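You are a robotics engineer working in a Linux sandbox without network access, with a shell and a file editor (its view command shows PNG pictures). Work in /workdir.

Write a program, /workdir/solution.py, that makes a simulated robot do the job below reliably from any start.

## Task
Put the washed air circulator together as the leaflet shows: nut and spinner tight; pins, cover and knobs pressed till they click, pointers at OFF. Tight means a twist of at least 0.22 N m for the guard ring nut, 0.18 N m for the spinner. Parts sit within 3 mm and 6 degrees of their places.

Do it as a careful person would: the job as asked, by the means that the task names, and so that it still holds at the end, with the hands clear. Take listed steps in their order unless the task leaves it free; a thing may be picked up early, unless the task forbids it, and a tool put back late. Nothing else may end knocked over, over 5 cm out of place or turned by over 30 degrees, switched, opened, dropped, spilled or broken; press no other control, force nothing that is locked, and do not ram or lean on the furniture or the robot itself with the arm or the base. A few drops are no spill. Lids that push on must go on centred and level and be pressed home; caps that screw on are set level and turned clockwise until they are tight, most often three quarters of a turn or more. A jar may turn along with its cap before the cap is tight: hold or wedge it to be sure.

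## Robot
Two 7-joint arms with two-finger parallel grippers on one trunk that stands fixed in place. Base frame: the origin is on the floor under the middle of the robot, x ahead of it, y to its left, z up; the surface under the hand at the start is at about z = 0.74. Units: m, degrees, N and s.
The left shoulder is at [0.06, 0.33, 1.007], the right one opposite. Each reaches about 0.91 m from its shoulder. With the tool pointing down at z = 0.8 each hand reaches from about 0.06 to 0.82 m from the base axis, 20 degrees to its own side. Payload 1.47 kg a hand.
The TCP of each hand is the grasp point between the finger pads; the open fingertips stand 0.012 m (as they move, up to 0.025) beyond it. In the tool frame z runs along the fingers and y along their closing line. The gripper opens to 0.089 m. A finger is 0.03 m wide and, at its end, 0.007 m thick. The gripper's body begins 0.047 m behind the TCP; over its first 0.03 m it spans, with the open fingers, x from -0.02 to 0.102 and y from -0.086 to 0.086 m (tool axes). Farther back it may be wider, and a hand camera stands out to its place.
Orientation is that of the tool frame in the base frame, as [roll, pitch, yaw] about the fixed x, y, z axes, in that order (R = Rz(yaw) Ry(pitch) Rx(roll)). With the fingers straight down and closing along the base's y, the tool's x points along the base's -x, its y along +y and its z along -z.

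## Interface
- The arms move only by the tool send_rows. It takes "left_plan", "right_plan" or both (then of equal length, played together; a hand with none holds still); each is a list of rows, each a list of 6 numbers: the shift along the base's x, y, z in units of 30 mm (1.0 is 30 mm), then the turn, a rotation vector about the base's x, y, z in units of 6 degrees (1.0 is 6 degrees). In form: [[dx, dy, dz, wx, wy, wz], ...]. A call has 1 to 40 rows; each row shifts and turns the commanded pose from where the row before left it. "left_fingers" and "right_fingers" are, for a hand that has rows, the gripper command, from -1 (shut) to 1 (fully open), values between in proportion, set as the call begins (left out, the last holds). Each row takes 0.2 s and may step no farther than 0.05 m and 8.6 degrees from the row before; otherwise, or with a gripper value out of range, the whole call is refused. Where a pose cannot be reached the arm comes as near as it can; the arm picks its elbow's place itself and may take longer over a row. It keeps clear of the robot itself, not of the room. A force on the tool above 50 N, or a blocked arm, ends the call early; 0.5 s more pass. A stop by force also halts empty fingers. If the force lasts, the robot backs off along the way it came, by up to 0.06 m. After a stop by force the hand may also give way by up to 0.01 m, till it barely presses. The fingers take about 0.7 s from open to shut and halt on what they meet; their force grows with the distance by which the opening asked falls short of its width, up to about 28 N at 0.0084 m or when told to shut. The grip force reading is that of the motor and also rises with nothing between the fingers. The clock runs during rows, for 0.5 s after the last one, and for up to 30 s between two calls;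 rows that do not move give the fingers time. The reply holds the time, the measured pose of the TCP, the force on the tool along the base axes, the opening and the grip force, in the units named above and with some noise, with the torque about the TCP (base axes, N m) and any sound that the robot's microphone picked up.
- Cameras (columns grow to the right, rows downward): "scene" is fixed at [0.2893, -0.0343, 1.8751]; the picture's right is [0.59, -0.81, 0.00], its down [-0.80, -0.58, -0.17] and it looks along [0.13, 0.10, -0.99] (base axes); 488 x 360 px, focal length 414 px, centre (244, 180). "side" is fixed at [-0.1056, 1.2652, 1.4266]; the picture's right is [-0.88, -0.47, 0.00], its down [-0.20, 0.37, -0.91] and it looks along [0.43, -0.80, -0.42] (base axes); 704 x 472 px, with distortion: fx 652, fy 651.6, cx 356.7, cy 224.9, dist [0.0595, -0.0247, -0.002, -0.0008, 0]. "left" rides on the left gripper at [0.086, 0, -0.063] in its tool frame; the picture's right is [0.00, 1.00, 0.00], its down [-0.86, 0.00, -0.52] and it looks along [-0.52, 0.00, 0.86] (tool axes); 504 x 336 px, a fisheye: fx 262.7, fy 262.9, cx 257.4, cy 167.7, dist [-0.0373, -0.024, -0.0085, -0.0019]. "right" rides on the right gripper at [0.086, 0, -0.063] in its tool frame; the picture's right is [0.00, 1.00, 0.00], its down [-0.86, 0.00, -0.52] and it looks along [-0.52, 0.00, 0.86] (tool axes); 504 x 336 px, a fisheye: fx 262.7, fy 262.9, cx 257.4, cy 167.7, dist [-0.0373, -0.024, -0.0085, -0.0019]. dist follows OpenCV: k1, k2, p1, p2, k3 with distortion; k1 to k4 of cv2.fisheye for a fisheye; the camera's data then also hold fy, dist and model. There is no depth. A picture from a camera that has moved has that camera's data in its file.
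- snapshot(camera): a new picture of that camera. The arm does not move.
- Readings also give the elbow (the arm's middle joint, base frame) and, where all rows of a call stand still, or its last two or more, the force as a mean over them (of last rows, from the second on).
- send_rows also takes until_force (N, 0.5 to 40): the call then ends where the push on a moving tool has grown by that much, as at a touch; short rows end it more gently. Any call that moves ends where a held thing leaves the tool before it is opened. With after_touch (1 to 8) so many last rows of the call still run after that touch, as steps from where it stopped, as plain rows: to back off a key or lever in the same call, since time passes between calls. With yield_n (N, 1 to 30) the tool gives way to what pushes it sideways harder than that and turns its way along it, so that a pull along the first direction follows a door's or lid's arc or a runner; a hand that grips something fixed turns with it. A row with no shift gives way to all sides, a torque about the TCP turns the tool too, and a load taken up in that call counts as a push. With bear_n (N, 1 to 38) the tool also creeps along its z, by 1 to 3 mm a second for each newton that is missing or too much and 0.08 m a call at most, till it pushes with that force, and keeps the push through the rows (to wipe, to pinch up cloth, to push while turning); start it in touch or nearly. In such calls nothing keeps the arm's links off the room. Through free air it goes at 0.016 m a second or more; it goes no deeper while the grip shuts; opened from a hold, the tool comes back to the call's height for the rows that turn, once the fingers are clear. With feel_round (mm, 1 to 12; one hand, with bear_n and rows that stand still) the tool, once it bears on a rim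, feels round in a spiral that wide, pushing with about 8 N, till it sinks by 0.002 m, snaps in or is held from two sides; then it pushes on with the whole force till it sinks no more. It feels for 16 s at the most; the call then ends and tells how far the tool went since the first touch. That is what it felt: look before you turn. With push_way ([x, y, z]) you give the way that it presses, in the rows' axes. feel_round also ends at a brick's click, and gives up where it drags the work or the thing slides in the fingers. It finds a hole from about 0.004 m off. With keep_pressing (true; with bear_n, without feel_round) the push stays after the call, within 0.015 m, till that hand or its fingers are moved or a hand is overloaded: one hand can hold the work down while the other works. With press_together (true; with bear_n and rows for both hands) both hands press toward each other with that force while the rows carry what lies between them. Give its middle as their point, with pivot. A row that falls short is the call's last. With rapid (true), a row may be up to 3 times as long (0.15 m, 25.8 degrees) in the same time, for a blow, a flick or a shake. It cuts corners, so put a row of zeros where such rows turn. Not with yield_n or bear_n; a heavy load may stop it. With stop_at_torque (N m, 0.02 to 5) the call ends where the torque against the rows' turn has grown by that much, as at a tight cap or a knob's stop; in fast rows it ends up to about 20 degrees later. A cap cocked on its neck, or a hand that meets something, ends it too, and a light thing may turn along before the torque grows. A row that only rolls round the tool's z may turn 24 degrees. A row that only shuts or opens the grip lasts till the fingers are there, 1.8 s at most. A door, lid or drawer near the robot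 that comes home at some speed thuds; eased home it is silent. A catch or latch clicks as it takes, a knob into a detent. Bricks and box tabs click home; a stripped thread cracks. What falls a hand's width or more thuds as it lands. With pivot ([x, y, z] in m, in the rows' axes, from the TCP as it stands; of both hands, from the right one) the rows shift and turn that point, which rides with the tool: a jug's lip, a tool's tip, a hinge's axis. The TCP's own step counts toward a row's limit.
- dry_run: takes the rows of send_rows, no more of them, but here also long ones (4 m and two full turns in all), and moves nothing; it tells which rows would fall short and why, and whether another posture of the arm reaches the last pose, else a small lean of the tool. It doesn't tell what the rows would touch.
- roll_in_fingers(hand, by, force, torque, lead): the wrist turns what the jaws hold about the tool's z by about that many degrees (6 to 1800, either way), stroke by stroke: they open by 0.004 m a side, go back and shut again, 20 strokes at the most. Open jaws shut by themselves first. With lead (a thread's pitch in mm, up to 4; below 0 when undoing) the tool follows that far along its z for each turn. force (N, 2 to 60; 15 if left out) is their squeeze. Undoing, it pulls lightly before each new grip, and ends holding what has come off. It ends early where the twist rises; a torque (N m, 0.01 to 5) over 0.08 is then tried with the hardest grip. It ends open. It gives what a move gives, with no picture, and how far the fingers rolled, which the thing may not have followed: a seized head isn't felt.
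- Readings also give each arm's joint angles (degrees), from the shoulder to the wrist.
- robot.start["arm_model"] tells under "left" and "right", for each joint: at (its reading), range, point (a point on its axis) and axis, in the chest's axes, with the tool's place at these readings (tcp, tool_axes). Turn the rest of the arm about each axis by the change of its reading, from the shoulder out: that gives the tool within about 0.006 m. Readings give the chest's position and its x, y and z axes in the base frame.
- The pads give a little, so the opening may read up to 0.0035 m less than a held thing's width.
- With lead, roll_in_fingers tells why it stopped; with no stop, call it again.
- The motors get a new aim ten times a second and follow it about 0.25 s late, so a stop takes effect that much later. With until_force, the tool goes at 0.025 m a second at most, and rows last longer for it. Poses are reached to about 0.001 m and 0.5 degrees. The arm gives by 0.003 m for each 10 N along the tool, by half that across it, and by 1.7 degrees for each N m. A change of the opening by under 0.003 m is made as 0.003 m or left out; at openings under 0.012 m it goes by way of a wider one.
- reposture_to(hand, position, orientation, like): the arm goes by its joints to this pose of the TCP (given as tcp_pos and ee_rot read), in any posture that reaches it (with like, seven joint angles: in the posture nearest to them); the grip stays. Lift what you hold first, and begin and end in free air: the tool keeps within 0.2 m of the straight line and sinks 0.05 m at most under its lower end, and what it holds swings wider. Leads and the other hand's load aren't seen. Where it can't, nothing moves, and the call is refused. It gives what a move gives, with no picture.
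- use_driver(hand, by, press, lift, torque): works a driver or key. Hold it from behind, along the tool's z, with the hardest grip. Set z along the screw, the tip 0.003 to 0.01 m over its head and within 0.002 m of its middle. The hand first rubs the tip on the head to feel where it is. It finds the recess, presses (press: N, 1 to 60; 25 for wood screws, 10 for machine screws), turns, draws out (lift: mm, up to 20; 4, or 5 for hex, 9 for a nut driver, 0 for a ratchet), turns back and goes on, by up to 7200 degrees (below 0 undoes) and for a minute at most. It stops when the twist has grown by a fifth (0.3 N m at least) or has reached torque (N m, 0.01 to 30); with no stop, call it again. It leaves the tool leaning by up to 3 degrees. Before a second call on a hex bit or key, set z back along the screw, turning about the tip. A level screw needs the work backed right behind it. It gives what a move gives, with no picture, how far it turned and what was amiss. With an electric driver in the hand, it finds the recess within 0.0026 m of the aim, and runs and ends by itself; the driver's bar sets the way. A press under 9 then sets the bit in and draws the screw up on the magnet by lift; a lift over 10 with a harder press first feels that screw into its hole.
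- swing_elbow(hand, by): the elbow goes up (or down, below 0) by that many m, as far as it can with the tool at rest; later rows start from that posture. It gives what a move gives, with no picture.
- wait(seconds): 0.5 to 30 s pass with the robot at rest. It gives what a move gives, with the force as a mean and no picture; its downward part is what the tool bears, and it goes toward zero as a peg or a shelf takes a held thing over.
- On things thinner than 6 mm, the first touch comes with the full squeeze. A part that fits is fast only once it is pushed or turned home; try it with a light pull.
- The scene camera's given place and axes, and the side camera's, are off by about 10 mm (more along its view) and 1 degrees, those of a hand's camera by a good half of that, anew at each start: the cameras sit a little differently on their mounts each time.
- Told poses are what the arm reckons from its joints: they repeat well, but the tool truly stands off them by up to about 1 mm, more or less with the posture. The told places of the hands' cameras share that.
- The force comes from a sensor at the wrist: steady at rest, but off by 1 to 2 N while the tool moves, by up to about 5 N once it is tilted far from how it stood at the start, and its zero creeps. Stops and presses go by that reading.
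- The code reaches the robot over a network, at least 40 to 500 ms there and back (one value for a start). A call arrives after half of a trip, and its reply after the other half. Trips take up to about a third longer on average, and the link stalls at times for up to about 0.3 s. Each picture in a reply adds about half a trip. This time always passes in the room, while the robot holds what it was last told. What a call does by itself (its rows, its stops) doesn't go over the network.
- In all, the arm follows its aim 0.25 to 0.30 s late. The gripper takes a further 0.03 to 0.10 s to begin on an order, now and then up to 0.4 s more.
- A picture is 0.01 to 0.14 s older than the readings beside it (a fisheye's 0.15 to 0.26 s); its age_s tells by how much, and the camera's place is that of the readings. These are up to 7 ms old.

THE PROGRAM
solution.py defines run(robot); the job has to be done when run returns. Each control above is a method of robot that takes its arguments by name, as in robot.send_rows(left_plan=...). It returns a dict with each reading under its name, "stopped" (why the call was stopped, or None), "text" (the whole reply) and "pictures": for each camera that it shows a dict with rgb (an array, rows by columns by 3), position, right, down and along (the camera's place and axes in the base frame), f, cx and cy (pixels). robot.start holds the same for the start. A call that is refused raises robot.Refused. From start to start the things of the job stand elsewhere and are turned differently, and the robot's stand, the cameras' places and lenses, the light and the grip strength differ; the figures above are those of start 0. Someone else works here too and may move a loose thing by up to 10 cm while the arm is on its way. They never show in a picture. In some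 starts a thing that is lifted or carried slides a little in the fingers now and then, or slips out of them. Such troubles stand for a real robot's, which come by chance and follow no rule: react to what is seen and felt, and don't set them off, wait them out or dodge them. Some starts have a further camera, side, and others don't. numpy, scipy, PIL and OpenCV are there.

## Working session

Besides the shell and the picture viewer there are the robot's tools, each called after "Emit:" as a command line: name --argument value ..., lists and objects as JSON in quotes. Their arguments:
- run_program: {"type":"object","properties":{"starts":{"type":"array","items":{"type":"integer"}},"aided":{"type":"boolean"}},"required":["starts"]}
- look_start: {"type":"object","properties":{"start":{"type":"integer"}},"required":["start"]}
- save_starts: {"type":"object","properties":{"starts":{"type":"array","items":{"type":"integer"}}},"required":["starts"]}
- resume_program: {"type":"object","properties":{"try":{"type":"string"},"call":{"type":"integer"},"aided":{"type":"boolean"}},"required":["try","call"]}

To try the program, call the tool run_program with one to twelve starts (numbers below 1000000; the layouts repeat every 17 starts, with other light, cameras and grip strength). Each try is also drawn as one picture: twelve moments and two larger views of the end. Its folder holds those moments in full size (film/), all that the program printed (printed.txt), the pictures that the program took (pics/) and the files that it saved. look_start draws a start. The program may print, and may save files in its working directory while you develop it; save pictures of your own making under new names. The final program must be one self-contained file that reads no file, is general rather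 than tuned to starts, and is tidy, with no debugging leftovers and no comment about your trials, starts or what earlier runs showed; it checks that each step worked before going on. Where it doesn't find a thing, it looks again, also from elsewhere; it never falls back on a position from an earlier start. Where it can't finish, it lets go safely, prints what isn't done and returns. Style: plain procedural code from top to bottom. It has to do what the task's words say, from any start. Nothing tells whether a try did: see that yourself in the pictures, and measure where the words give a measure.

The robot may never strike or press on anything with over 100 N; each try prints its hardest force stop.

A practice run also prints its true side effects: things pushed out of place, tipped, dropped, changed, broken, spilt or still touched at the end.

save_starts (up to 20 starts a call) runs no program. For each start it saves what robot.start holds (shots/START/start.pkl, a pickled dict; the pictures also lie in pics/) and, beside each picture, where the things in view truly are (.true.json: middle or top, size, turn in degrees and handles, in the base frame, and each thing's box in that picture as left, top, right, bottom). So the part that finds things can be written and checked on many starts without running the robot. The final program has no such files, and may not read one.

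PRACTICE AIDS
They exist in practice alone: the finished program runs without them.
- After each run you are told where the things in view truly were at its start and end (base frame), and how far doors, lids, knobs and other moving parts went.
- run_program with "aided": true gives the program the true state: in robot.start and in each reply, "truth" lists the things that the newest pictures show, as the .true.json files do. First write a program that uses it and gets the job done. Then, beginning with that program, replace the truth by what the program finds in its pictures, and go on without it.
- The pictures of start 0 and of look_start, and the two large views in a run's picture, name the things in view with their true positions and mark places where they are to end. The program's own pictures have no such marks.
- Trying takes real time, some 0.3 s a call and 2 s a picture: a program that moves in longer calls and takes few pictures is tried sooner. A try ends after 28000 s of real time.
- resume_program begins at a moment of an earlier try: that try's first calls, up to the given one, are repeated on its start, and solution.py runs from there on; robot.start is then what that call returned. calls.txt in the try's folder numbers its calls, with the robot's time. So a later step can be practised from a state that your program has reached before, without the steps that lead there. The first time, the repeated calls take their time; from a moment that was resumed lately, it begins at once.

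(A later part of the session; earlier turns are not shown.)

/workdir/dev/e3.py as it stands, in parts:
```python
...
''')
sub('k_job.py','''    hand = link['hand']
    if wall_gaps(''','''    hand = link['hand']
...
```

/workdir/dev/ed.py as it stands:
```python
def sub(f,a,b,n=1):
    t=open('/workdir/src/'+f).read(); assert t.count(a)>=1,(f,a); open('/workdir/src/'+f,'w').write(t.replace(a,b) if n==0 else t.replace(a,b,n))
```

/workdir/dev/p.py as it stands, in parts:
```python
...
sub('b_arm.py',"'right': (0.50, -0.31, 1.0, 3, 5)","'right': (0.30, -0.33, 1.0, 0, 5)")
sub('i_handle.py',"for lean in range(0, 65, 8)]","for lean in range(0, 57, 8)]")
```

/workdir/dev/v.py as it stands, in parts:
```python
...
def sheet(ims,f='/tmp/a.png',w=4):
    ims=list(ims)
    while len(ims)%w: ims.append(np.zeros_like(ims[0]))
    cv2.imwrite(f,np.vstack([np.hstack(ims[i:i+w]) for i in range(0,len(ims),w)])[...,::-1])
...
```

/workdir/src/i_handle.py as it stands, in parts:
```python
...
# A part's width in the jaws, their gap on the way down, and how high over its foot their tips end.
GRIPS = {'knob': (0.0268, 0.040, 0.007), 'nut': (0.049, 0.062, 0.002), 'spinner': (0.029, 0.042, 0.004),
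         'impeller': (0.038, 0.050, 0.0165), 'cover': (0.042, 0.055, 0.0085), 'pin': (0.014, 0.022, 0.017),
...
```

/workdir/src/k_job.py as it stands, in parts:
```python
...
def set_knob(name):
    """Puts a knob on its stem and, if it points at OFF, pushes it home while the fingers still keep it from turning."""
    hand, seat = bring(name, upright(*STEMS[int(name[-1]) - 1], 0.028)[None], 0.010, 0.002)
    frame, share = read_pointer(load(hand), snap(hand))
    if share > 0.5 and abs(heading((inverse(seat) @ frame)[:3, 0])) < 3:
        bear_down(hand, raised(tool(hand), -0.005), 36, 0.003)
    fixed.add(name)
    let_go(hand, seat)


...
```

```bash
cd /workdir && grep -n "seen" runs/067_start227/log.txt | cut -c1-330; for d in runs/067_*; do echo -n "$d: "; grep -B1 "snap'" $d/log.txt | grep -v "^--" | sed -E 's/.*\(([0-9.]+) ([0-9.-]+) ([0-9.]+) .* F \[[^,]*,[^,]*,([^]]*)\].*/\3 \4/' | tr '\n' '|'; echo; done
```

```text
29:  41.0 #30    seen rear guard(10,334) impeller(-95,186)
61:  88.4 #64    seen rear guard(9,335) front guard(22,-343) impeller(-96,188) cover(-68,-192) spinner(16,-157) knob 1(-144,-153) knob 2(-143,-235) nut(75,-170) pin 1(-138,-484) pin 2(-106,-368) pin 3(-107,-294)
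70: 100.9 #70      seen rear guard(9,335) front guard(22,-343) impeller(-96,188) cover(-68,-192) spinner(16,-157) knob 1(-144,-154) knob 2(-144,-234) nut(75,-170) pin 1(-106,-368) pin 2(-107,-294) pin 3(-138,-484)
119: 160.9 #106      seen rear guard(10,334) front guard(22,-344) impeller(-95,186) cover(-68,-193) spinner(16,-159) knob 1(-131,-182) knob 2(-143,-235) nut(75,-171) pin 1(-138,-485) pin 2(-106,-293) pin 3(-104,-369)
202: 250.7 #172      seen rear guard(10,334) front guard(22,-344) impeller(-95,187) cover(-67,-193) spinner(17,-159) knob 2(-143,-236) nut(75,-171) pin 1(-105,-293) pin 2(-103,-368) pin 3(-138,-485)
runs/067_start220: 0.8086  20.7|0.8076  23.4|0.8010  22.3|0.7994  24.4|
runs/067_start227: 0.7982  25.2|0.7950  23.2|0.7978  23.4|0.7938  21.7|
runs/067_start241: 0.8023  22.8|0.8013  23.1|0.8020  27.6|0.7952  23.9|
runs/067_start252: 0.8024  25.9|0.7982  24.2|0.8000  17.1|0.7987  19.4|
runs/067_start256: 0.7977  23.5|0.7940  22.4|0.7980  23.4|0.7929  20.0|
runs/067_start301: 0.7995  18.7|0.7983  20.2|0.7994  20.2|0.7983  20.7|
runs/067_start333: 0.7992  23.4|0.7937  20.9|0.7969  23.4|0.7954  25.7|
runs/067_start365: 0.7991  24.7|0.7935  19.2|0.7965  24.6|0.7940  26.0|
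runs/067_start412: 0.8015  19.2|0.8006  19.7|0.8023  20.0|0.8012  22.6|
runs/067_start447: 0.7995  18.5|0.7982  20.4|0.7991  24.4|0.7922  19.1|
runs/067_start624: 0.7993  18.4|0.7983  19.2|0.8087  17.8|0.8077  20.7|
runs/067_start710: 0.7980  24.7|0.7933  20.8|0.8082  28.1|0.8077  29.8|
```

```bash
cd /workdir && cat dev/v.py | head -30; ls runs/067_start624/pics | grep png | tr '\n' ' '
```

```text
import sys,pickle,glob,types,time,json,os
import numpy as np,cv2
src=''.join(open(f).read() for f in sorted(glob.glob('/workdir/src/[a-z]_*.py')))
s=types.ModuleType('s'); exec(compile(src,'/tmp/all.py','exec'),s.__dict__); open('/tmp/all.py','w').write(src)
np.set_printoptions(precision=2,suppress=True,linewidth=200)
def load(d):
    P=pickle.load(open(d+'/snaps.pkl','rb')); S=int(d.rstrip('/').split('start')[-1])
    st=pickle.load(open(f'/workdir/shots/{S%17}/start.pkl','rb')); s.link['robot']=types.SimpleNamespace(start=st)
    V={}
    for n,p in P.items():
        h=p.get('hand','right'); s.note(p['read']); V[n]=s.view_of(h,p); V[n]['raw']=p['rgb']
    for h in s.HANDS: s.mount[h]=np.zeros(6)
    s.where.clear()
    return V
def overlay(v,name,frame,size=420,window=2,pad=8):
    pts,pix,ac,n=s.match(v,name,frame,window)
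    tc=s.inverse(s.eye(v))@frame
    allp=s.edges(s.kind(name),s.inverse(tc)[:3,3])[0]; allp=allp[s.in_sight(v,s.apply(frame,allp))]
    if len(allp)<2: return np.zeros((size,size,3),np.uint8)
    U=s.project(v,s.apply(tc,allp)); u=s.project(v,s.apply(tc,pts))
    lo,hi=U.min(0)-pad,U.max(0)+pad; k=min(size/(hi-lo).max(),9); lo=(lo+hi)/2-size/k/2
    im=cv2.warpAffine(v['rgb'],np.array([[k,0,-lo[0]*k],[0,k,-lo[1]*k]]),(size,size),flags=cv2.INTER_CUBIC)
    im=np.clip(im*min(2.0,235/max(np.percentile(im,99),1)),0,255).astype(np.uint8)
    for a in U: cv2.circle(im,tuple(np.round((a-lo)*k).astype(int)),1,(255,0,255),-1)
    for a,b in zip(u,pix): cv2.circle(im,tuple(np.round((a-lo)*k).astype(int)),1,(255,0,0) if np.linalg.norm(a-b)>0.8 else (0,255,0),-1)
    return np.ascontiguousarray(im[::-1,::-1])
def label(im,t): cv2.putText(im,str(t),(4,im.shape[0]-6),0,0.5,(255,255,0),1); return im
def sheet(ims,f='/tmp/a.png',w=4):
    ims=list(ims)
    while len(ims)%w: ims.append(np.zeros_like(ims[0]))
000_left.png 000_right.png 000_scene.png 000_side.png 007_left.png 012_left.png 017_left.png 021_left.png 026_left.png 031_left.png 035_left.png 042_right.png 047_right.png 050_right.png 055_right.png 060_right.png 065_right.png 070_right.png 073_right.png 077_right.png 081_right.png 088_left.png 091_left.png 098_left.png 108_left.png 114_left.png 128_left.png 142_left.png 148_right.png 151_right.png 155_right.png 158_right.png 163_right.png 173_right.png 178_right.png 189_right.png 199_right.png 201_right.png 225_right.png 
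```

```bash
cd /workdir && python - <<'EOF'
import cv2,numpy as np
ims=[]
for n in ['163_right','173_right','178_right','189_right','199_right','108_left']:
    im=cv2.imread(f'runs/067_start624/pics/{n}.png')[90:300,150:365]
    im=cv2.resize(im,None,fx=2,fy=2,interpolation=cv2.INTER_CUBIC); cv2.putText(im,n,(4,16),0,0.6,(0,255,255),1); ims.append(im)
cv2.imwrite('/tmp/sheet.png',np.vstack([np.hstack(ims[:3]),np.hstack(ims[3:])]))
EOF
```

```text
(no output)
```

View /tmp/sheet.png

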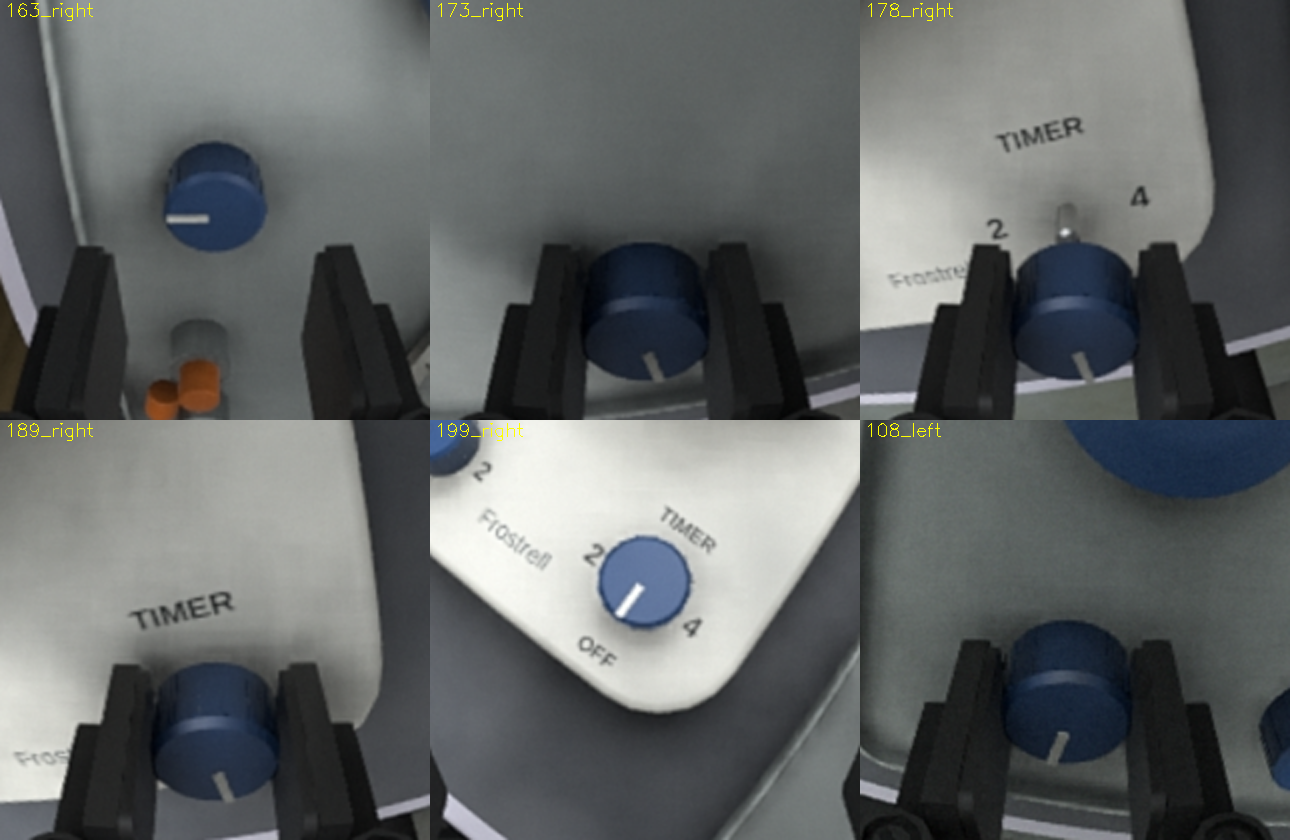

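```bash
cd /workdir/dev && python - <<'EOF'
from ed import sub
sub('i_handle.py', "'knob': (0.0268, 0.040, 0.007)", "'knob': (0.0268, 0.040, 0.006)")
sub('k_job.py', "-0.005), 36, 0.003)", "-0.005), 34, 0.003)")
EOF
cd /workdir; cat src/[a-z]_*.py > solution.py; cp solution.py dev/final3.py; rm -rf dev/src_final3; cp -r src dev/src_final3; python -m pyflakes solution.py 2>&1 | head; python -c "import ast;ast.parse(open('solution.py').read())"; diff dev/final2.py solution.py; (cd dev && timeout 300 python mock.py 2 | tail -5); cmp solution.py dev/final3.py
```

```text
python3.13: No module named pyflakes
292,293c292,293
<     link['reply'] = reply
<     link['clicked'] = link.get('clicked') or 'snap' in str(reply.get('heard'))
---
>     link['reply'], heard = reply, str(reply.get('heard'))
>     link['clicked'] = (link.get('clicked') or 'snap' in heard) and 'pop' not in heard
875c875
< GRIPS = {'knob': (0.0268, 0.040, 0.005), 'nut': (0.049, 0.062, 0.002), 'spinner': (0.029, 0.042, 0.004),
---
> GRIPS = {'knob': (0.0268, 0.040, 0.006), 'nut': (0.049, 0.062, 0.002), 'spinner': (0.029, 0.042, 0.004),
946,947c946,947
<     """Brings the tool to a frame in free air and takes the force there as its zero."""
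<     aim[hand], link['idle'] = tool(hand), reading(hand, 'wrist_force')
---
>     """Brings the tool to a frame in free air, from where force and clicks count anew."""
>     aim[hand], link['idle'], link['clicked'] = tool(hand), reading(hand, 'wrist_force'), False
969c969
<         if follow(hand, [upright(*sideways, -down) @ aim[hand]] * 2):
---
>         if follow(hand, [upright(*sideways, -down) @ aim[hand]] * 2) and not link['clicked']:
1488d1487
<     fixed.add(name)
1491c1490,1491
<         bear_down(hand, raised(tool(hand), -0.005), 36, 0.003)
---
>         bear_down(hand, raised(tool(hand), -0.005), 34, 0.003)
>     fixed.add(name)
1502a1503,1505
>         if max(share, fit('knob', where[name], [view])[1]) < 0.35:
>             forget(name)
>             raise Setback('the knob is not on its stem')
1506,1508d1508
<         elif max(share, fit('knob', where[name], [view])[1]) < 0.35:
<             forget(name)
<             raise Setback('the knob is not on its stem')
   lay pin 1 right 0.027 (0.509 -0.319 0.771 s-17 l-0) -> (0.566 -0.191 0.771 s-75 l-0) cost 0.2 off 0
   lay pin 2 right 0.027 (0.475 -0.296 0.771 s64 l-0) -> (0.563 -0.186 0.771 s-68 l-0) cost 0.1 off 0
   lay pin 3 right 0.014 (0.451 -0.199 0.776 s-4 l-27) -> (0.561 -0.195 0.776 s15 l-27) cost 0.0 off 0
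The air circulator is put together.
2 {'rows': 699, 'repo': 170} wall gap 0.0416 room (np.float64(0.0087), 'rear guard', 'left') 47s
```

Emit:
run_program --starts '[712,713,714,715,716,717,718,719,720,721,722,723]'

```text
start 712: the program ran to its end; ended at 1782 s after 1174 calls; force stops 0; side effects: none; picture: runs/068_start712/film.png
truly, at the start (base frame, m): fan body middle [0.645, 0.09, 0.82], turned -90.0 degrees; rear guard middle [0.677, 0.437, 0.764], turned -90.0 degrees; fan impeller middle [0.569, 0.291, 0.757], turned -90.0 degrees; front guard middle [0.683, -0.253, 0.771], turned -90.0 degrees; guard ring nut middle [0.745, -0.08, 0.751], turned -90.0 degrees; spinner middle [0.682, -0.103, 0.753], turned -122.0 degrees; centre cover middle [0.598, -0.08, 0.753], turned -90.0 degrees; locking pin middle [0.52, -0.215, 0.76], turned -90.0 degrees; locking pin middle [0.491, -0.266, 0.754], turned -3.0 degrees; locking pin middle [0.501, -0.31, 0.751], turned 76.0 degrees; control knob middle [0.546, -0.086, 0.752], turned 6.0 degrees; control knob middle [0.55, -0.144, 0.752], turned 149.0 degrees; guard tray middle [0.64, -0.195, 0.75], turned -90.0 degrees
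truly, at the end (base frame, m): fan body middle [0.643, 0.091, 0.82], turned -90.0 degrees; rear guard middle [0.673, 0.091, 0.86], turned -90.0 degrees; fan impeller middle [0.672, 0.091, 0.877], turned -105.0 degrees; front guard middle [0.659, 0.091, 0.903], turned -90.0 degrees; guard ring nut middle [0.668, 0.091, 0.85], turned -94.0 degrees; spinner middle [0.668, 0.091, 0.899], turned -112.0 degrees; centre cover middle [0.668, 0.091, 0.932], turned -72.0 degrees; locking pin middle [0.571, 0.09, 0.886], turned -45.0 degrees; locking pin middle [0.718, 0.006, 0.885], turned -6.0 degrees; locking pin middle [0.717, 0.176, 0.886], turned 76.0 degrees; control knob middle [0.563, 0.046, 0.775], turned -90.0 degrees; control knob middle [0.563, 0.136, 0.775], turned -90.0 degrees; blade tray middle [0.64, 0.375, 0.746], turned -90.0 degrees
truly, parts that move: socket bar switch turns from -6 (shut) to 6 (open) degrees: -6 at the start, -6 to -6 on the way, -6 at the end
Setback: the fingers did not close on the rear guard
The air circulator is put together.

start 713: the program ran to its end; ended at 1631 s after 1091 calls; force stops 0; side effects: none; picture: runs/068_start713/film.png
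truly, at the start (base frame, m): fan body middle [0.686, 0.145, 0.82], turned -91.0 degrees; rear guard middle [0.727, 0.487, 0.764], turned -90.0 degrees; fan impeller middle [0.619, 0.341, 0.757], turned -90.0 degrees; front guard middle [0.72, -0.198, 0.771], turned -91.0 degrees; guard ring nut middle [0.784, -0.026, 0.751], turned -91.0 degrees; spinner middle [0.709, -0.025, 0.753], turned -91.0 degrees; centre cover middle [0.637, -0.024, 0.753], turned -91.0 degrees; locking pin middle [0.578, -0.131, 0.751], turned 104.0 degrees; locking pin middle [0.557, -0.203, 0.76], turned -91.0 degrees; locking pin middle [0.593, -0.33, 0.747], turned -23.0 degrees; control knob middle [0.573, 0.008, 0.752], turned -28.0 degrees; control knob middle [0.565, -0.088, 0.752], turned -91.0 degrees; guard tray middle [0.678, -0.14, 0.75], turned -91.0 degrees
truly, at the end (base frame, m): fan body middle [0.685, 0.144, 0.82], turned -92.0 degrees; rear guard middle [0.714, 0.142, 0.86], turned -92.0 degrees; fan impeller middle [0.712, 0.142, 0.877], turned -106.0 degrees; front guard middle [0.7, 0.143, 0.903], turned -92.0 degrees; guard ring nut middle [0.71, 0.143, 0.85], turned -83.0 degrees; spinner middle [0.71, 0.143, 0.899], turned -128.0 degrees; centre cover middle [0.709, 0.143, 0.932], turned -77.0 degrees; locking pin middle [0.756, 0.056, 0.886], turned -12.0 degrees; locking pin middle [0.612, 0.145, 0.885], turned -62.0 degrees; locking pin middle [0.761, 0.226, 0.885], turned 31.0 degrees; control knob middle [0.606, 0.192, 0.775], turned -92.0 degrees; control knob middle [0.603, 0.102, 0.775], turned -93.0 degrees; blade tray middle [0.69, 0.425, 0.746], turned -90.0 degrees
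truly, parts that move: socket bar switch turns from -6 (shut) to 6 (open) degrees: -6 at the start, -6 to -6 on the way, -6 at the end
Setback: the left hand was stopped: stopped in row 6 (left hand): the held thing left the tool; the commanded pose is now the measured one
The air circulator is put together.

start 714: the program ran to its end; ended at 2077 s after 1204 calls; force stops 0; side effects: none; picture: runs/068_start714/film.png
truly, at the start (base frame, m): fan body middle [0.445, 0.14, 0.82], turned -90.0 degrees; rear guard middle [0.477, 0.487, 0.764], turned -90.0 degrees; fan impeller middle [0.369, 0.341, 0.757], turned -90.0 degrees; front guard middle [0.483, -0.203, 0.771], turned -90.0 degrees; guard ring nut middle [0.545, -0.03, 0.751], turned -90.0 degrees; spinner middle [0.463, -0.045, 0.753], turned -95.0 degrees; centre cover middle [0.398, -0.03, 0.753], turned -90.0 degrees; locking pin middle [0.293, -0.158, 0.753], turned 59.0 degrees; locking pin middle [0.322, -0.234, 0.751], turned -13.0 degrees; locking pin middle [0.342, -0.276, 0.751], turned -55.0 degrees; control knob middle [0.346, 0.0, 0.752], turned -90.0 degrees; control knob middle [0.312, -0.109, 0.752], turned -136.0 degrees; guard tray middle [0.44, -0.145, 0.75], turned -90.0 degrees; fan leaflet middle [0.705, -0.01, 0.873], turned -90.0 degrees; blade tray middle [0.44, 0.425, 0.746], turned -90.0 degrees
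truly, at the end (base frame, m): fan body middle [0.444, 0.139, 0.82], turned -90.0 degrees; rear guard middle [0.473, 0.139, 0.86], turned -90.0 degrees; fan impeller middle [0.471, 0.137, 0.877], turned -165.0 degrees; front guard middle [0.46, 0.14, 0.903], turned -90.0 degrees; guard ring nut middle [0.469, 0.139, 0.85], turned -124.0 degrees; spinner middle [0.469, 0.139, 0.899], turned -131.0 degrees; centre cover middle [0.469, 0.14, 0.932], turned -45.0 degrees; locking pin middle [0.518, 0.224, 0.886], turned -108.0 degrees; locking pin middle [0.518, 0.054, 0.886], turned 173.0 degrees; locking pin middle [0.371, 0.139, 0.886], turned 114.0 degrees; control knob middle [0.364, 0.095, 0.775], turned -90.0 degrees; control knob middle [0.365, 0.185, 0.775], turned -90.0 degrees; blade tray middle [0.44, 0.425, 0.746], turned -90.0 degrees; guard tray middle [0.438, -0.146, 0.75], turned -90.0 degrees
truly, parts that move: socket bar switch turns from -6 (shut) to 6 (open) degrees: -6 at the start, -6 to -6 on the way, -6 at the end
Setback: the front guard is not where it was
The air circulator is put together.

start 715: the program ran to its end; ended at 1879 s after 1223 calls; force stops 1, the hardest at 50 N; side effects: none; picture: runs/068_start715/film.png
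truly, at the start (base frame, m): fan body middle [0.595, 0.09, 0.82], turned -90.0 degrees; rear guard middle [0.612, 0.436, 0.764], turned -90.0 degrees; fan impeller middle [0.505, 0.29, 0.757], turned -90.0 degrees; front guard middle [0.633, -0.253, 0.771], turned -90.0 degrees; guard ring nut middle [0.695, -0.08, 0.751], turned -90.0 degrees; spinner middle [0.607, -0.1, 0.753], turned 174.0 degrees; centre cover middle [0.538, -0.058, 0.753], turned -173.0 degrees; locking pin middle [0.47, -0.215, 0.76], turned -90.0 degrees; locking pin middle [0.451, -0.287, 0.751], turned -30.0 degrees; locking pin middle [0.501, -0.327, 0.751], turned -71.0 degrees; control knob middle [0.438, 0.007, 0.748], turned -78.0 degrees; control knob middle [0.477, -0.145, 0.752], turned -90.0 degrees; guard tray middle [0.59, -0.195, 0.75], turned -90.0 degrees; blade tray middle [0.575, 0.374, 0.746], turned -90.0 degrees
truly, at the end (base frame, m): fan body middle [0.595, 0.093, 0.82], turned -97.0 degrees; rear guard middle [0.624, 0.089, 0.86], turned -97.0 degrees; fan impeller middle [0.619, 0.093, 0.877], turned 14.0 degrees; front guard middle [0.611, 0.091, 0.903], turned -97.0 degrees; spinner middle [0.62, 0.09, 0.899], turned -170.0 degrees; centre cover middle [0.619, 0.09, 0.932], turned 178.0 degrees; locking pin middle [0.523, 0.102, 0.886], turned -127.0 degrees; locking pin middle [0.68, 0.167, 0.885], turned 101.0 degrees; locking pin middle [0.658, -0.001, 0.886], turned 14.0 degrees; control knob middle [0.521, 0.148, 0.775], turned -97.0 degrees; control knob middle [0.51, 0.059, 0.775], turned -97.0 degrees; blade tray middle [0.575, 0.374, 0.746], turned -90.0 degrees
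truly, parts that move: socket bar switch turns from -6 (shut) to 6 (open) degrees: -6 at the start, -6 to -6 on the way, -6 at the end
Setback: the right hand was stopped: stopped in row 2 (right hand): the force on the tool passed its limit at 50 N (the readings are from after the stop); the commanded pose is now the measured one
Setback: the knob is not where it was
The air circulator is put together.

start 716: the program ran to its end; ended at 1779 s after 1172 calls; force stops 0; side effects: none; picture: runs/068_start716/film.png
truly, at the start (base frame, m): fan body middle [0.595, 0.09, 0.82], turned -90.0 degrees; rear guard middle [0.627, 0.437, 0.764], turned -90.0 degrees; fan impeller middle [0.519, 0.291, 0.757], turned -90.0 degrees; front guard middle [0.633, -0.253, 0.771], turned -90.0 degrees; guard ring nut middle [0.695, -0.08, 0.751], turned -90.0 degrees; spinner middle [0.437, 0.033, 0.749], turned -177.0 degrees; centre cover middle [0.548, -0.08, 0.753], turned -90.0 degrees; locking pin middle [0.456, -0.199, 0.751], turned 177.0 degrees; locking pin middle [0.478, -0.288, 0.751], turned -33.0 degrees; locking pin middle [0.511, -0.32, 0.751], turned -107.0 degrees; control knob middle [0.477, -0.058, 0.752], turned 134.0 degrees; control knob middle [0.462, -0.149, 0.752], turned 11.0 degrees; guard tray middle [0.59, -0.195, 0.75], turned -90.0 degrees
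truly, at the end (base frame, m): fan body middle [0.596, 0.095, 0.82], turned -102.0 degrees; rear guard middle [0.625, 0.088, 0.86], turned -101.0 degrees; fan impeller middle [0.62, 0.093, 0.877], turned 4.0 degrees; front guard middle [0.612, 0.091, 0.903], turned -101.0 degrees; guard ring nut middle [0.62, 0.09, 0.85], turned -122.0 degrees; spinner middle [0.62, 0.09, 0.899], turned -148.0 degrees; centre cover middle [0.62, 0.089, 0.932], turned -101.0 degrees; locking pin middle [0.685, 0.163, 0.886], turned 153.0 degrees; locking pin middle [0.653, -0.004, 0.885], turned 9.0 degrees; locking pin middle [0.525, 0.108, 0.886], turned -54.0 degrees; control knob middle [0.526, 0.155, 0.775], turned -101.0 degrees; control knob middle [0.508, 0.066, 0.775], turned -101.0 degrees; blade tray middle [0.59, 0.375, 0.746], turned -90.0 degrees
truly, parts that move: socket bar switch turns from -6 (shut) to 6 (open) degrees: -6 at the start, -6 to -6 on the way, -6 at the end
Setback: the rear guard is not where it was
The air circulator is put together.

start 717: the program ran to its end; ended at 1589 s after 1072 calls; force stops 0; side effects: none; picture: runs/068_start717/film.png
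truly, at the start (base frame, m): fan body middle [0.692, 0.145, 0.82], turned -90.0 degrees; rear guard middle [0.727, 0.487, 0.764], turned -90.0 degrees; fan impeller middle [0.619, 0.341, 0.757], turned -90.0 degrees; front guard middle [0.729, -0.198, 0.771], turned -90.0 degrees; guard ring nut middle [0.792, -0.025, 0.751], turned -90.0 degrees; spinner middle [0.707, -0.054, 0.753], turned 100.0 degrees; centre cover middle [0.652, -0.066, 0.753], turned 173.0 degrees; locking pin middle [0.544, -0.159, 0.751], turned 75.0 degrees; locking pin middle [0.566, -0.205, 0.76], turned -90.0 degrees; locking pin middle [0.546, -0.285, 0.751], turned 92.0 degrees; control knob middle [0.611, 0.002, 0.752], turned -59.0 degrees; control knob middle [0.549, -0.106, 0.752], turned -122.0 degrees; guard tray middle [0.686, -0.14, 0.75], turned -90.0 degrees
truly, at the end (base frame, m): fan body middle [0.691, 0.145, 0.82], turned -90.0 degrees; rear guard middle [0.72, 0.146, 0.86], turned -90.0 degrees; fan impeller middle [0.719, 0.145, 0.877], turned -105.0 degrees; front guard middle [0.706, 0.147, 0.903], turned -90.0 degrees; guard ring nut middle [0.716, 0.145, 0.85], turned -81.0 degrees; spinner middle [0.716, 0.145, 0.899], turned 111.0 degrees; centre cover middle [0.715, 0.146, 0.932], turned -174.0 degrees; locking pin middle [0.766, 0.23, 0.886], turned 69.0 degrees; locking pin middle [0.618, 0.147, 0.886], turned -62.0 degrees; locking pin middle [0.764, 0.061, 0.885], turned -3.0 degrees; control knob middle [0.611, 0.19, 0.775], turned -90.0 degrees; control knob middle [0.611, 0.1, 0.775], turned -90.0 degrees; blade tray middle [0.69, 0.425, 0.746], turned -90.0 degrees
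truly, parts that move: socket bar switch turns from -6 (shut) to 6 (open) degrees: -6 at the start, -6 to -6 on the way, -6 at the end
Setback: the fingers did not close on the nut
The air circulator is put together.

start 718: the program ran to its end; ended at 1928 s after 1138 calls; force stops 0; side effects: none; picture: runs/068_start718/film.png
truly, at the start (base frame, m): fan body middle [0.595, 0.09, 0.82], turned -90.0 degrees; rear guard middle [0.627, 0.437, 0.764], turned -90.0 degrees; fan impeller middle [0.519, 0.291, 0.757], turned -90.0 degrees; front guard middle [0.633, -0.253, 0.771], turned -90.0 degrees; guard ring nut middle [0.695, -0.08, 0.751], turned -90.0 degrees; spinner middle [0.536, -0.113, 0.753], turned -105.0 degrees; centre cover middle [0.54, -0.047, 0.754], turned -122.0 degrees; locking pin middle [0.504, -0.191, 0.751], turned -34.0 degrees; locking pin middle [0.498, -0.245, 0.751], turned -47.0 degrees; locking pin middle [0.526, -0.366, 0.752], turned -103.0 degrees; control knob middle [0.455, -0.05, 0.752], turned 57.0 degrees; control knob middle [0.453, -0.132, 0.752], turned -99.0 degrees; guard tray middle [0.59, -0.195, 0.75], turned -90.0 degrees; blade tray middle [0.59, 0.375, 0.746], turned -90.0 degrees
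truly, at the end (base frame, m): fan body middle [0.593, 0.092, 0.82], turned -94.0 degrees; rear guard middle [0.622, 0.089, 0.86], turned -94.0 degrees; fan impeller middle [0.617, 0.093, 0.877], turned 10.0 degrees; front guard middle [0.609, 0.091, 0.903], turned -94.0 degrees; guard ring nut middle [0.618, 0.09, 0.85], turned -115.0 degrees; spinner middle [0.618, 0.09, 0.899], turned 6.0 degrees; centre cover middle [0.617, 0.09, 0.932], turned -52.0 degrees; locking pin middle [0.661, 0.002, 0.886], turned 18.0 degrees; locking pin middle [0.52, 0.097, 0.885], turned 3.0 degrees; locking pin middle [0.673, 0.171, 0.886], turned 143.0 degrees; control knob middle [0.517, 0.143, 0.775], turned -94.0 degrees; control knob middle [0.51, 0.053, 0.775], turned -94.0 degrees; blade tray middle [0.59, 0.375, 0.746], turned -90.0 degrees
truly, parts that move: socket bar switch turns from -6 (shut) to 6 (open) degrees: -6 at the start, -6 to -6 on the way, -6 at the end
Setback: the knob is not where it was
The air circulator is put together.

start 719: the program ran to its end; ended at 1813 s after 1185 calls; force stops 0; side effects: none; picture: runs/068_start719/film.png
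truly, at the start (base frame, m): fan body middle [0.645, 0.14, 0.82], turned -90.0 degrees; rear guard middle [0.677, 0.487, 0.764], turned -90.0 degrees; fan impeller middle [0.569, 0.341, 0.757], turned -90.0 degrees; front guard middle [0.683, -0.203, 0.771], turned -90.0 degrees; guard ring nut middle [0.745, -0.03, 0.751], turned -90.0 degrees; spinner middle [0.67, -0.03, 0.753], turned -90.0 degrees; centre cover middle [0.586, -0.007, 0.753], turned -89.0 degrees; locking pin middle [0.558, -0.159, 0.751], turned 116.0 degrees; locking pin middle [0.523, -0.238, 0.751], turned 130.0 degrees; locking pin middle [0.554, -0.293, 0.751], turned 15.0 degrees; control knob middle [0.527, -0.03, 0.752], turned -90.0 degrees; control knob middle [0.548, -0.115, 0.752], turned 25.0 degrees; guard tray middle [0.64, -0.145, 0.75], turned -90.0 degrees
truly, at the end (base frame, m): fan body middle [0.645, 0.14, 0.82], turned -90.0 degrees; rear guard middle [0.674, 0.14, 0.86], turned -89.0 degrees; fan impeller middle [0.673, 0.141, 0.877], turned -90.0 degrees; front guard middle [0.66, 0.14, 0.903], turned -89.0 degrees; guard ring nut middle [0.67, 0.14, 0.85], turned -79.0 degrees; spinner middle [0.67, 0.14, 0.899], turned -35.0 degrees; centre cover middle [0.669, 0.14, 0.932], turned -16.0 degrees; locking pin middle [0.572, 0.139, 0.886], turned 7.0 degrees; locking pin middle [0.718, 0.225, 0.886], turned 90.0 degrees; locking pin middle [0.719, 0.055, 0.886], turned 6.0 degrees; control knob middle [0.565, 0.095, 0.775], turned -89.0 degrees; control knob middle [0.564, 0.185, 0.775], turned -91.0 degrees; blade tray middle [0.64, 0.425, 0.746], turned -90.0 degrees
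truly, parts that move: socket bar switch turns from -6 (shut) to 6 (open) degrees: -6 at the start, -6 to -6 on the way, -6 at the end
Setback: the fingers did not close on the pin
The air circulator is put together.

start 720: the program ran to its end; ended at 2252 s after 1277 calls; force stops 1, the hardest at 50 N; side effects: none; picture: runs/068_start720/film.png
truly, at the start (base frame, m): fan body middle [0.635, 0.153, 0.82], turned -91.0 degrees; rear guard middle [0.677, 0.487, 0.764], turned -90.0 degrees; fan impeller middle [0.569, 0.341, 0.757], turned -90.0 degrees; front guard middle [0.669, -0.19, 0.771], turned -91.0 degrees; guard ring nut middle [0.733, -0.018, 0.751], turned -91.0 degrees; spinner middle [0.674, -0.005, 0.753], turned -18.0 degrees; centre cover middle [0.59, -0.039, 0.753], turned 37.0 degrees; locking pin middle [0.539, -0.133, 0.751], turned 144.0 degrees; locking pin middle [0.547, -0.202, 0.751], turned 105.0 degrees; locking pin middle [0.531, -0.331, 0.747], turned -6.0 degrees; control knob middle [0.514, 0.0, 0.752], turned -108.0 degrees; control knob middle [0.514, -0.081, 0.752], turned -91.0 degrees; guard tray middle [0.627, -0.132, 0.75], turned -91.0 degrees
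truly, at the end (base frame, m): fan body middle [0.635, 0.153, 0.82], turned -92.0 degrees; rear guard middle [0.664, 0.152, 0.86], turned -92.0 degrees; fan impeller middle [0.662, 0.149, 0.877], turned -152.0 degrees; front guard middle [0.65, 0.152, 0.903], turned -92.0 degrees; guard ring nut middle [0.66, 0.152, 0.85], turned -83.0 degrees; spinner middle [0.66, 0.152, 0.899], turned 21.0 degrees; centre cover middle [0.659, 0.152, 0.932], turned 48.0 degrees; locking pin middle [0.712, 0.235, 0.885], turned -148.0 degrees; locking pin middle [0.706, 0.065, 0.885], turned 85.0 degrees; locking pin middle [0.562, 0.155, 0.885], turned 90.0 degrees; control knob middle [0.553, 0.111, 0.775], turned -92.0 degrees; control knob middle [0.556, 0.201, 0.775], turned -92.0 degrees; blade tray middle [0.64, 0.425, 0.746], turned -90.0 degrees
truly, parts that move: socket bar switch turns from -6 (shut) to 6 (open) degrees: -6 at the start, -6 to -6 on the way, -6 at the end
Setback: the fingers did not close on the rear guard
The air circulator is put together.

start 721: the program ran to its end; ended at 1788 s after 1136 calls; force stops 0; side effects: none; picture: runs/068_start721/film.png
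truly, at the start (base frame, m): fan body middle [0.588, 0.091, 0.82], turned -90.0 degrees; rear guard middle [0.627, 0.437, 0.764], turned -90.0 degrees; fan impeller middle [0.519, 0.291, 0.757], turned -90.0 degrees; front guard middle [0.624, -0.252, 0.771], turned -90.0 degrees; guard ring nut middle [0.687, -0.079, 0.751], turned -90.0 degrees; spinner middle [0.612, -0.079, 0.753], turned -90.0 degrees; centre cover middle [0.523, -0.098, 0.753], turned -103.0 degrees; locking pin middle [0.442, -0.223, 0.751], turned 81.0 degrees; locking pin middle [0.444, -0.268, 0.751], turned 106.0 degrees; locking pin middle [0.49, -0.294, 0.751], turned 9.0 degrees; control knob middle [0.459, -0.061, 0.752], turned -163.0 degrees; control knob middle [0.469, -0.143, 0.752], turned -90.0 degrees; blade tray middle [0.59, 0.375, 0.746], turned -90.0 degrees; guard tray middle [0.581, -0.193, 0.75], turned -90.0 degrees
truly, at the end (base frame, m): fan body middle [0.587, 0.093, 0.82], turned -93.0 degrees; rear guard middle [0.616, 0.091, 0.86], turned -93.0 degrees; fan impeller middle [0.614, 0.093, 0.877], turned -48.0 degrees; front guard middle [0.603, 0.092, 0.903], turned -93.0 degrees; guard ring nut middle [0.612, 0.091, 0.85], turned -114.0 degrees; spinner middle [0.612, 0.091, 0.899], turned -52.0 degrees; centre cover middle [0.612, 0.092, 0.932], turned -105.0 degrees; locking pin middle [0.657, 0.004, 0.886], turned 21.0 degrees; locking pin middle [0.666, 0.173, 0.885], turned 76.0 degrees; locking pin middle [0.515, 0.096, 0.886], turned 67.0 degrees; control knob middle [0.505, 0.052, 0.775], turned -94.0 degrees; control knob middle [0.51, 0.142, 0.775], turned -94.0 degrees; blade tray middle [0.59, 0.375, 0.746], turned -90.0 degrees
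truly, parts that move: socket bar switch turns from -6 (shut) to 6 (open) degrees: -6 at the start, -6 to -6 on the way, -6 at the end
The air circulator is put together.

start 722: the program ran to its end; ended at 1755 s after 1147 calls; force stops 0; side effects: none; picture: runs/068_start722/film.png
truly, at the start (base frame, m): fan body middle [0.445, 0.14, 0.82], turned -90.0 degrees; rear guard middle [0.477, 0.487, 0.764], turned -90.0 degrees; fan impeller middle [0.369, 0.341, 0.757], turned -90.0 degrees; front guard middle [0.483, -0.203, 0.771], turned -90.0 degrees; guard ring nut middle [0.545, -0.03, 0.751], turned -90.0 degrees; spinner middle [0.431, -0.058, 0.753], turned 79.0 degrees; centre cover middle [0.378, -0.01, 0.753], turned -91.0 degrees; locking pin middle [0.291, -0.131, 0.754], turned -2.0 degrees; locking pin middle [0.346, -0.206, 0.751], turned -115.0 degrees; locking pin middle [0.326, -0.286, 0.751], turned 6.0 degrees; control knob middle [0.297, 0.056, 0.748], turned 74.0 degrees; control knob middle [0.327, -0.095, 0.752], turned -90.0 degrees; fan leaflet middle [0.705, -0.01, 0.873], turned -90.0 degrees; guard tray middle [0.44, -0.145, 0.75], turned -90.0 degrees; blade tray middle [0.44, 0.425, 0.746], turned -90.0 degrees
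truly, at the end (base frame, m): fan body middle [0.444, 0.141, 0.82], turned -90.0 degrees; rear guard middle [0.473, 0.141, 0.86], turned -90.0 degrees; fan impeller middle [0.469, 0.138, 0.877], turned 180.0 degrees; front guard middle [0.46, 0.141, 0.903], turned -90.0 degrees; spinner middle [0.469, 0.141, 0.899], turned 0.0 degrees; centre cover middle [0.469, 0.142, 0.932], turned 13.0 degrees; locking pin middle [0.519, 0.057, 0.886], turned -159.0 degrees; locking pin middle [0.517, 0.226, 0.885], turned -26.0 degrees; locking pin middle [0.371, 0.14, 0.886], turned -14.0 degrees; control knob middle [0.364, 0.186, 0.775], turned -89.0 degrees; control knob middle [0.364, 0.096, 0.775], turned -89.0 degrees; blade tray middle [0.44, 0.425, 0.746], turned -90.0 degrees; guard tray middle [0.437, -0.146, 0.75], turned -90.0 degrees
truly, parts that move: socket bar switch turns from -6 (shut) to 6 (open) degrees: -6 at the start, -6 to -6 on the way, -6 at the end
The air circulator is put together.

start 723: the program ran to its end; ended at 2014 s after 1159 calls; force stops 0; side effects: none; picture: runs/068_start723/film.png
truly, at the start (base frame, m): fan body middle [0.695, 0.09, 0.82], turned -90.0 degrees; rear guard middle [0.727, 0.437, 0.764], turned -90.0 degrees; fan impeller middle [0.619, 0.291, 0.757], turned -90.0 degrees; front guard middle [0.733, -0.253, 0.771], turned -90.0 degrees; guard ring nut middle [0.795, -0.08, 0.751], turned -90.0 degrees; spinner middle [0.72, -0.08, 0.753], turned -90.0 degrees; centre cover middle [0.652, -0.116, 0.753], turned -135.0 degrees; locking pin middle [0.57, -0.215, 0.76], turned -90.0 degrees; locking pin middle [0.552, -0.247, 0.751], turned 42.0 degrees; locking pin middle [0.528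, -0.361, 0.747], turned -139.0 degrees; control knob middle [0.577, -0.08, 0.752], turned -90.0 degrees; control knob middle [0.577, -0.145, 0.752], turned -90.0 degrees; guard tray middle [0.69, -0.195, 0.75], turned -90.0 degrees
truly, at the end (base frame, m): fan body middle [0.695, 0.091, 0.82], turned -90.0 degrees; rear guard middle [0.725, 0.091, 0.86], turned -90.0 degrees; fan impeller middle [0.723, 0.09, 0.877], turned -101.0 degrees; front guard middle [0.711, 0.091, 0.903], turned -90.0 degrees; guard ring nut middle [0.72, 0.091, 0.85], turned -91.0 degrees; spinner middle [0.72, 0.091, 0.899], turned -96.0 degrees; centre cover middle [0.72, 0.091, 0.932], turned -121.0 degrees; locking pin middle [0.623, 0.091, 0.885], turned -89.0 degrees; locking pin middle [0.77, 0.176, 0.885], turned 87.0 degrees; locking pin middle [0.769, 0.006, 0.885], turned -93.0 degrees; control knob middle [0.615, 0.136, 0.775], turned -91.0 degrees; control knob middle [0.615, 0.046, 0.775], turned -90.0 degrees; blade tray middle [0.69, 0.375, 0.746], turned -90.0 degrees
truly, parts that move: socket bar switch turns from -6 (shut) to 6 (open) degrees: -6 at the start, -6 to -6 on the way, -6 at the end
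The air circulator is put together.
```

```bash
cd /workdir && head -c 1500 /tmp/chk.py; echo; tail -22 /tmp/chk.py; ls runs/068_start715
```

```text
import numpy as np
# body(x,y,yaw); rear; front; spinner; cover; pins; knobs   (true end values as reported by the run)
D={
500:((.589,.093,-93),(.618,.091,-93),(.605,.092,-93),(.614,.092),(.614,.091),[(.659,.004),(.667,.173),(.516,.095)],[(.507,.052,-94),(.512,.142,-92)]),
501:((.445,.14,-90),(.474,.141,-90),(.46,.141,-90),(.47,.14),(.469,.141),[(.372,.14),(.518,.226),(.519,.056)],[(.364,.185,-90),(.365,.095,-88)]),
502:((.696,.09,-90),(.725,.09,-90),(.711,.091,-90),(.721,.09),(.72,.091),[(.623,.09),(.769,.175),(.77,.005)],[(.616,.135,-90),(.617,.045,-91)]),
503:((.544,.139,-91),(.573,.137,-91),(.559,.137,-91),(.569,.138),(.568,.137),[(.619,.221),(.471,.139),(.616,.052)],[(.465,.185,-90),(.463,.095,-91)]),
504:((.644,.09,-90),(.674,.09,-90),(.66,.09,-90),(.669,.09),(.669,.09),[(.718,.005),(.572,.091),(.719,.175)],[(.564,.135,-90),(.564,.045,-93)]),
505:((.646,.09,-91),(.674,.091,-91),(.661,.091,-91),(.671,.09),(.67,.091),[(.572,.092),(.72,.175),(.718,.005)],[(.566,.136,-91),(.565,.046,-91)]),
506:((.643,.141,-90),(.673,.142,-90),(.659,.141,-90),(.668,.141),(.668,.141),[(.571,.142),(.718,.226),(.717,.057)],[(.563,.186,-90),(.563,.096,-91)]),
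507:((.695,.091,-90),(.724,.09,-89),(.71,.09,-89),(.72,.091),(.719,.09),[(.77,.006),(.622,.089),(.768,.176)],[(.615,.045,-89),(.615,.135,-91)]),
508:((.644,.09,-90),(.673,.09,-90),(.66,.09,-90),(.669,.09),(.669,.09),[(.571,.09),(.718,.005),(.718,.174)],[(.564,.135,-90),(.564,.045,-91)]),
509:((.685,.148,-95),(.715,.145,-95),(.701,.146,-95
import numpy as np
# body(x,y,yaw); rear; front; spinner; cover; pins; knobs   (true end values as reported by the run)
D={
500:((.589,.093,-93),(.618,.091,-93),(.605,.092,-93),(.614,.092),(.614,.091),[(.659,.004),(.667,.173),(.516,.095)],[(.507,.052,-94),(.512,.142,-92)]),
501:((.445,.14,-90),(.474,.141,-90),(.46,.141,-90),(.47,.14),(.469,.141),[(.372,.14),(.518,.226),(.519,.056)],[(.364,.185,-90),(.365,.095,-88)]),
502:((.696,.09,-90),(.725,.09,-90),(.711,.091,-90),(.721,.09),(.72,.091),[(.623,.09),(.769,.175),(.77,.005)],[(.616,.135,-90),(.617,.045,-91)]),
503:((.544,.139,-91),(.573,.137,-91),(.559,.137,-91),(.569,.138),(.568,.137),[(.619,.221),(.471,.139),(.616,.052)],[(.465,.185,-90),(.463,.095,-91)]),
504:((.644,.09,-90),(.674,.09,-90),(.66,.09,-90),(.669,.09),(.669,.09),[(.718,.005),(.572,.091),(.719,.175)],[(.564,.135,-90),(.564,.045,-93)]),
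505:((.646,.09,-91),(.674,.091,-91),(.661,.091,-91),(.671,.09),(.67,.091),[(.572,.092),(.72,.175),(.718,.005)],[(.566,.136,-91),(.565,.046,-91)]),
506:((.643,.141,-90),(.673,.142,-90),(.659,.141,-90),(.668,.141),(.668,.141),[(.571,.142),(.718,.226),(.717,.057)],[(.563,.186,-90),(.563,.096,-91)]),
507:((.695,.091,-90),(.724,.09,-89),(.71,.09,-89),(.72,.091),(.719,.09),[(.77,.006),(.622,.089),(.768,.176)],[(.615,.045,-89),(.615,.135,-91)]),
508:((.644,.09,-90),(.673,.09,-90),(.66,.09,-90),(.669,.09),(.669,.09),[(.571,.09),(.718,.005),(.718,.174)],[(.564,.135,-90),(.564,.045,-91)]),
509:((.685,.148,-95),(.715,.145,-95),(.701,.146,-95),(.71,.145),(.71,.145),[(.766,.225),(.613,.153),(.752,.056)],[(.61,.2,-97),(.601,.11,-95)]),
510:((.444,.14,-90),(.473,.141,-90),(.46,.141,-90),(.469,.14),(.469,.141),[(.519,.225),(.518,.055),(.371,.141)],[(.364,.095,-91),(.364,.185,-90)]),
511:((.592,.09,-90),(.621,.089,-90),(.608,.089,-90),(.617,.09),(.617,.089),[(.519,.089),(.666,.174),(.666,.004)],[(.513,.135,-90),(.512,.045,-90)])}
L=np.array([(-.098,0),(.049,-.0849),(.049,.0849)]);S=np.array([(-.105,.045),(-.105,-.045)])
for s,(b,r,f,sp,c,P,K) in D.items():
    a=np.radians(b[2]+90);R=np.array([[np.cos(a),np.sin(a)],[-np.sin(a),np.cos(a)]])
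    loc=lambda p:R@(np.array(p[:2])-b[:2])-(.025,0)
    n=lambda v:np.linalg.norm(v,axis=-1)
    e=[n(loc(r)-(.0043,0)),n(loc(f)+(.009,0)),n(loc(sp)),n(loc(c))]+[n(loc(p)-L).min() for p in P]+[n(loc(k)-S).min() for k in K]
    print(s,'worst offset %.1f mm'%(1000*max(e)),'worst turn',max(abs(x[2]-b[2]) for x in [r,f]+K))
calls.txt
film
film.png
pics
printed.txt
solution.py
```

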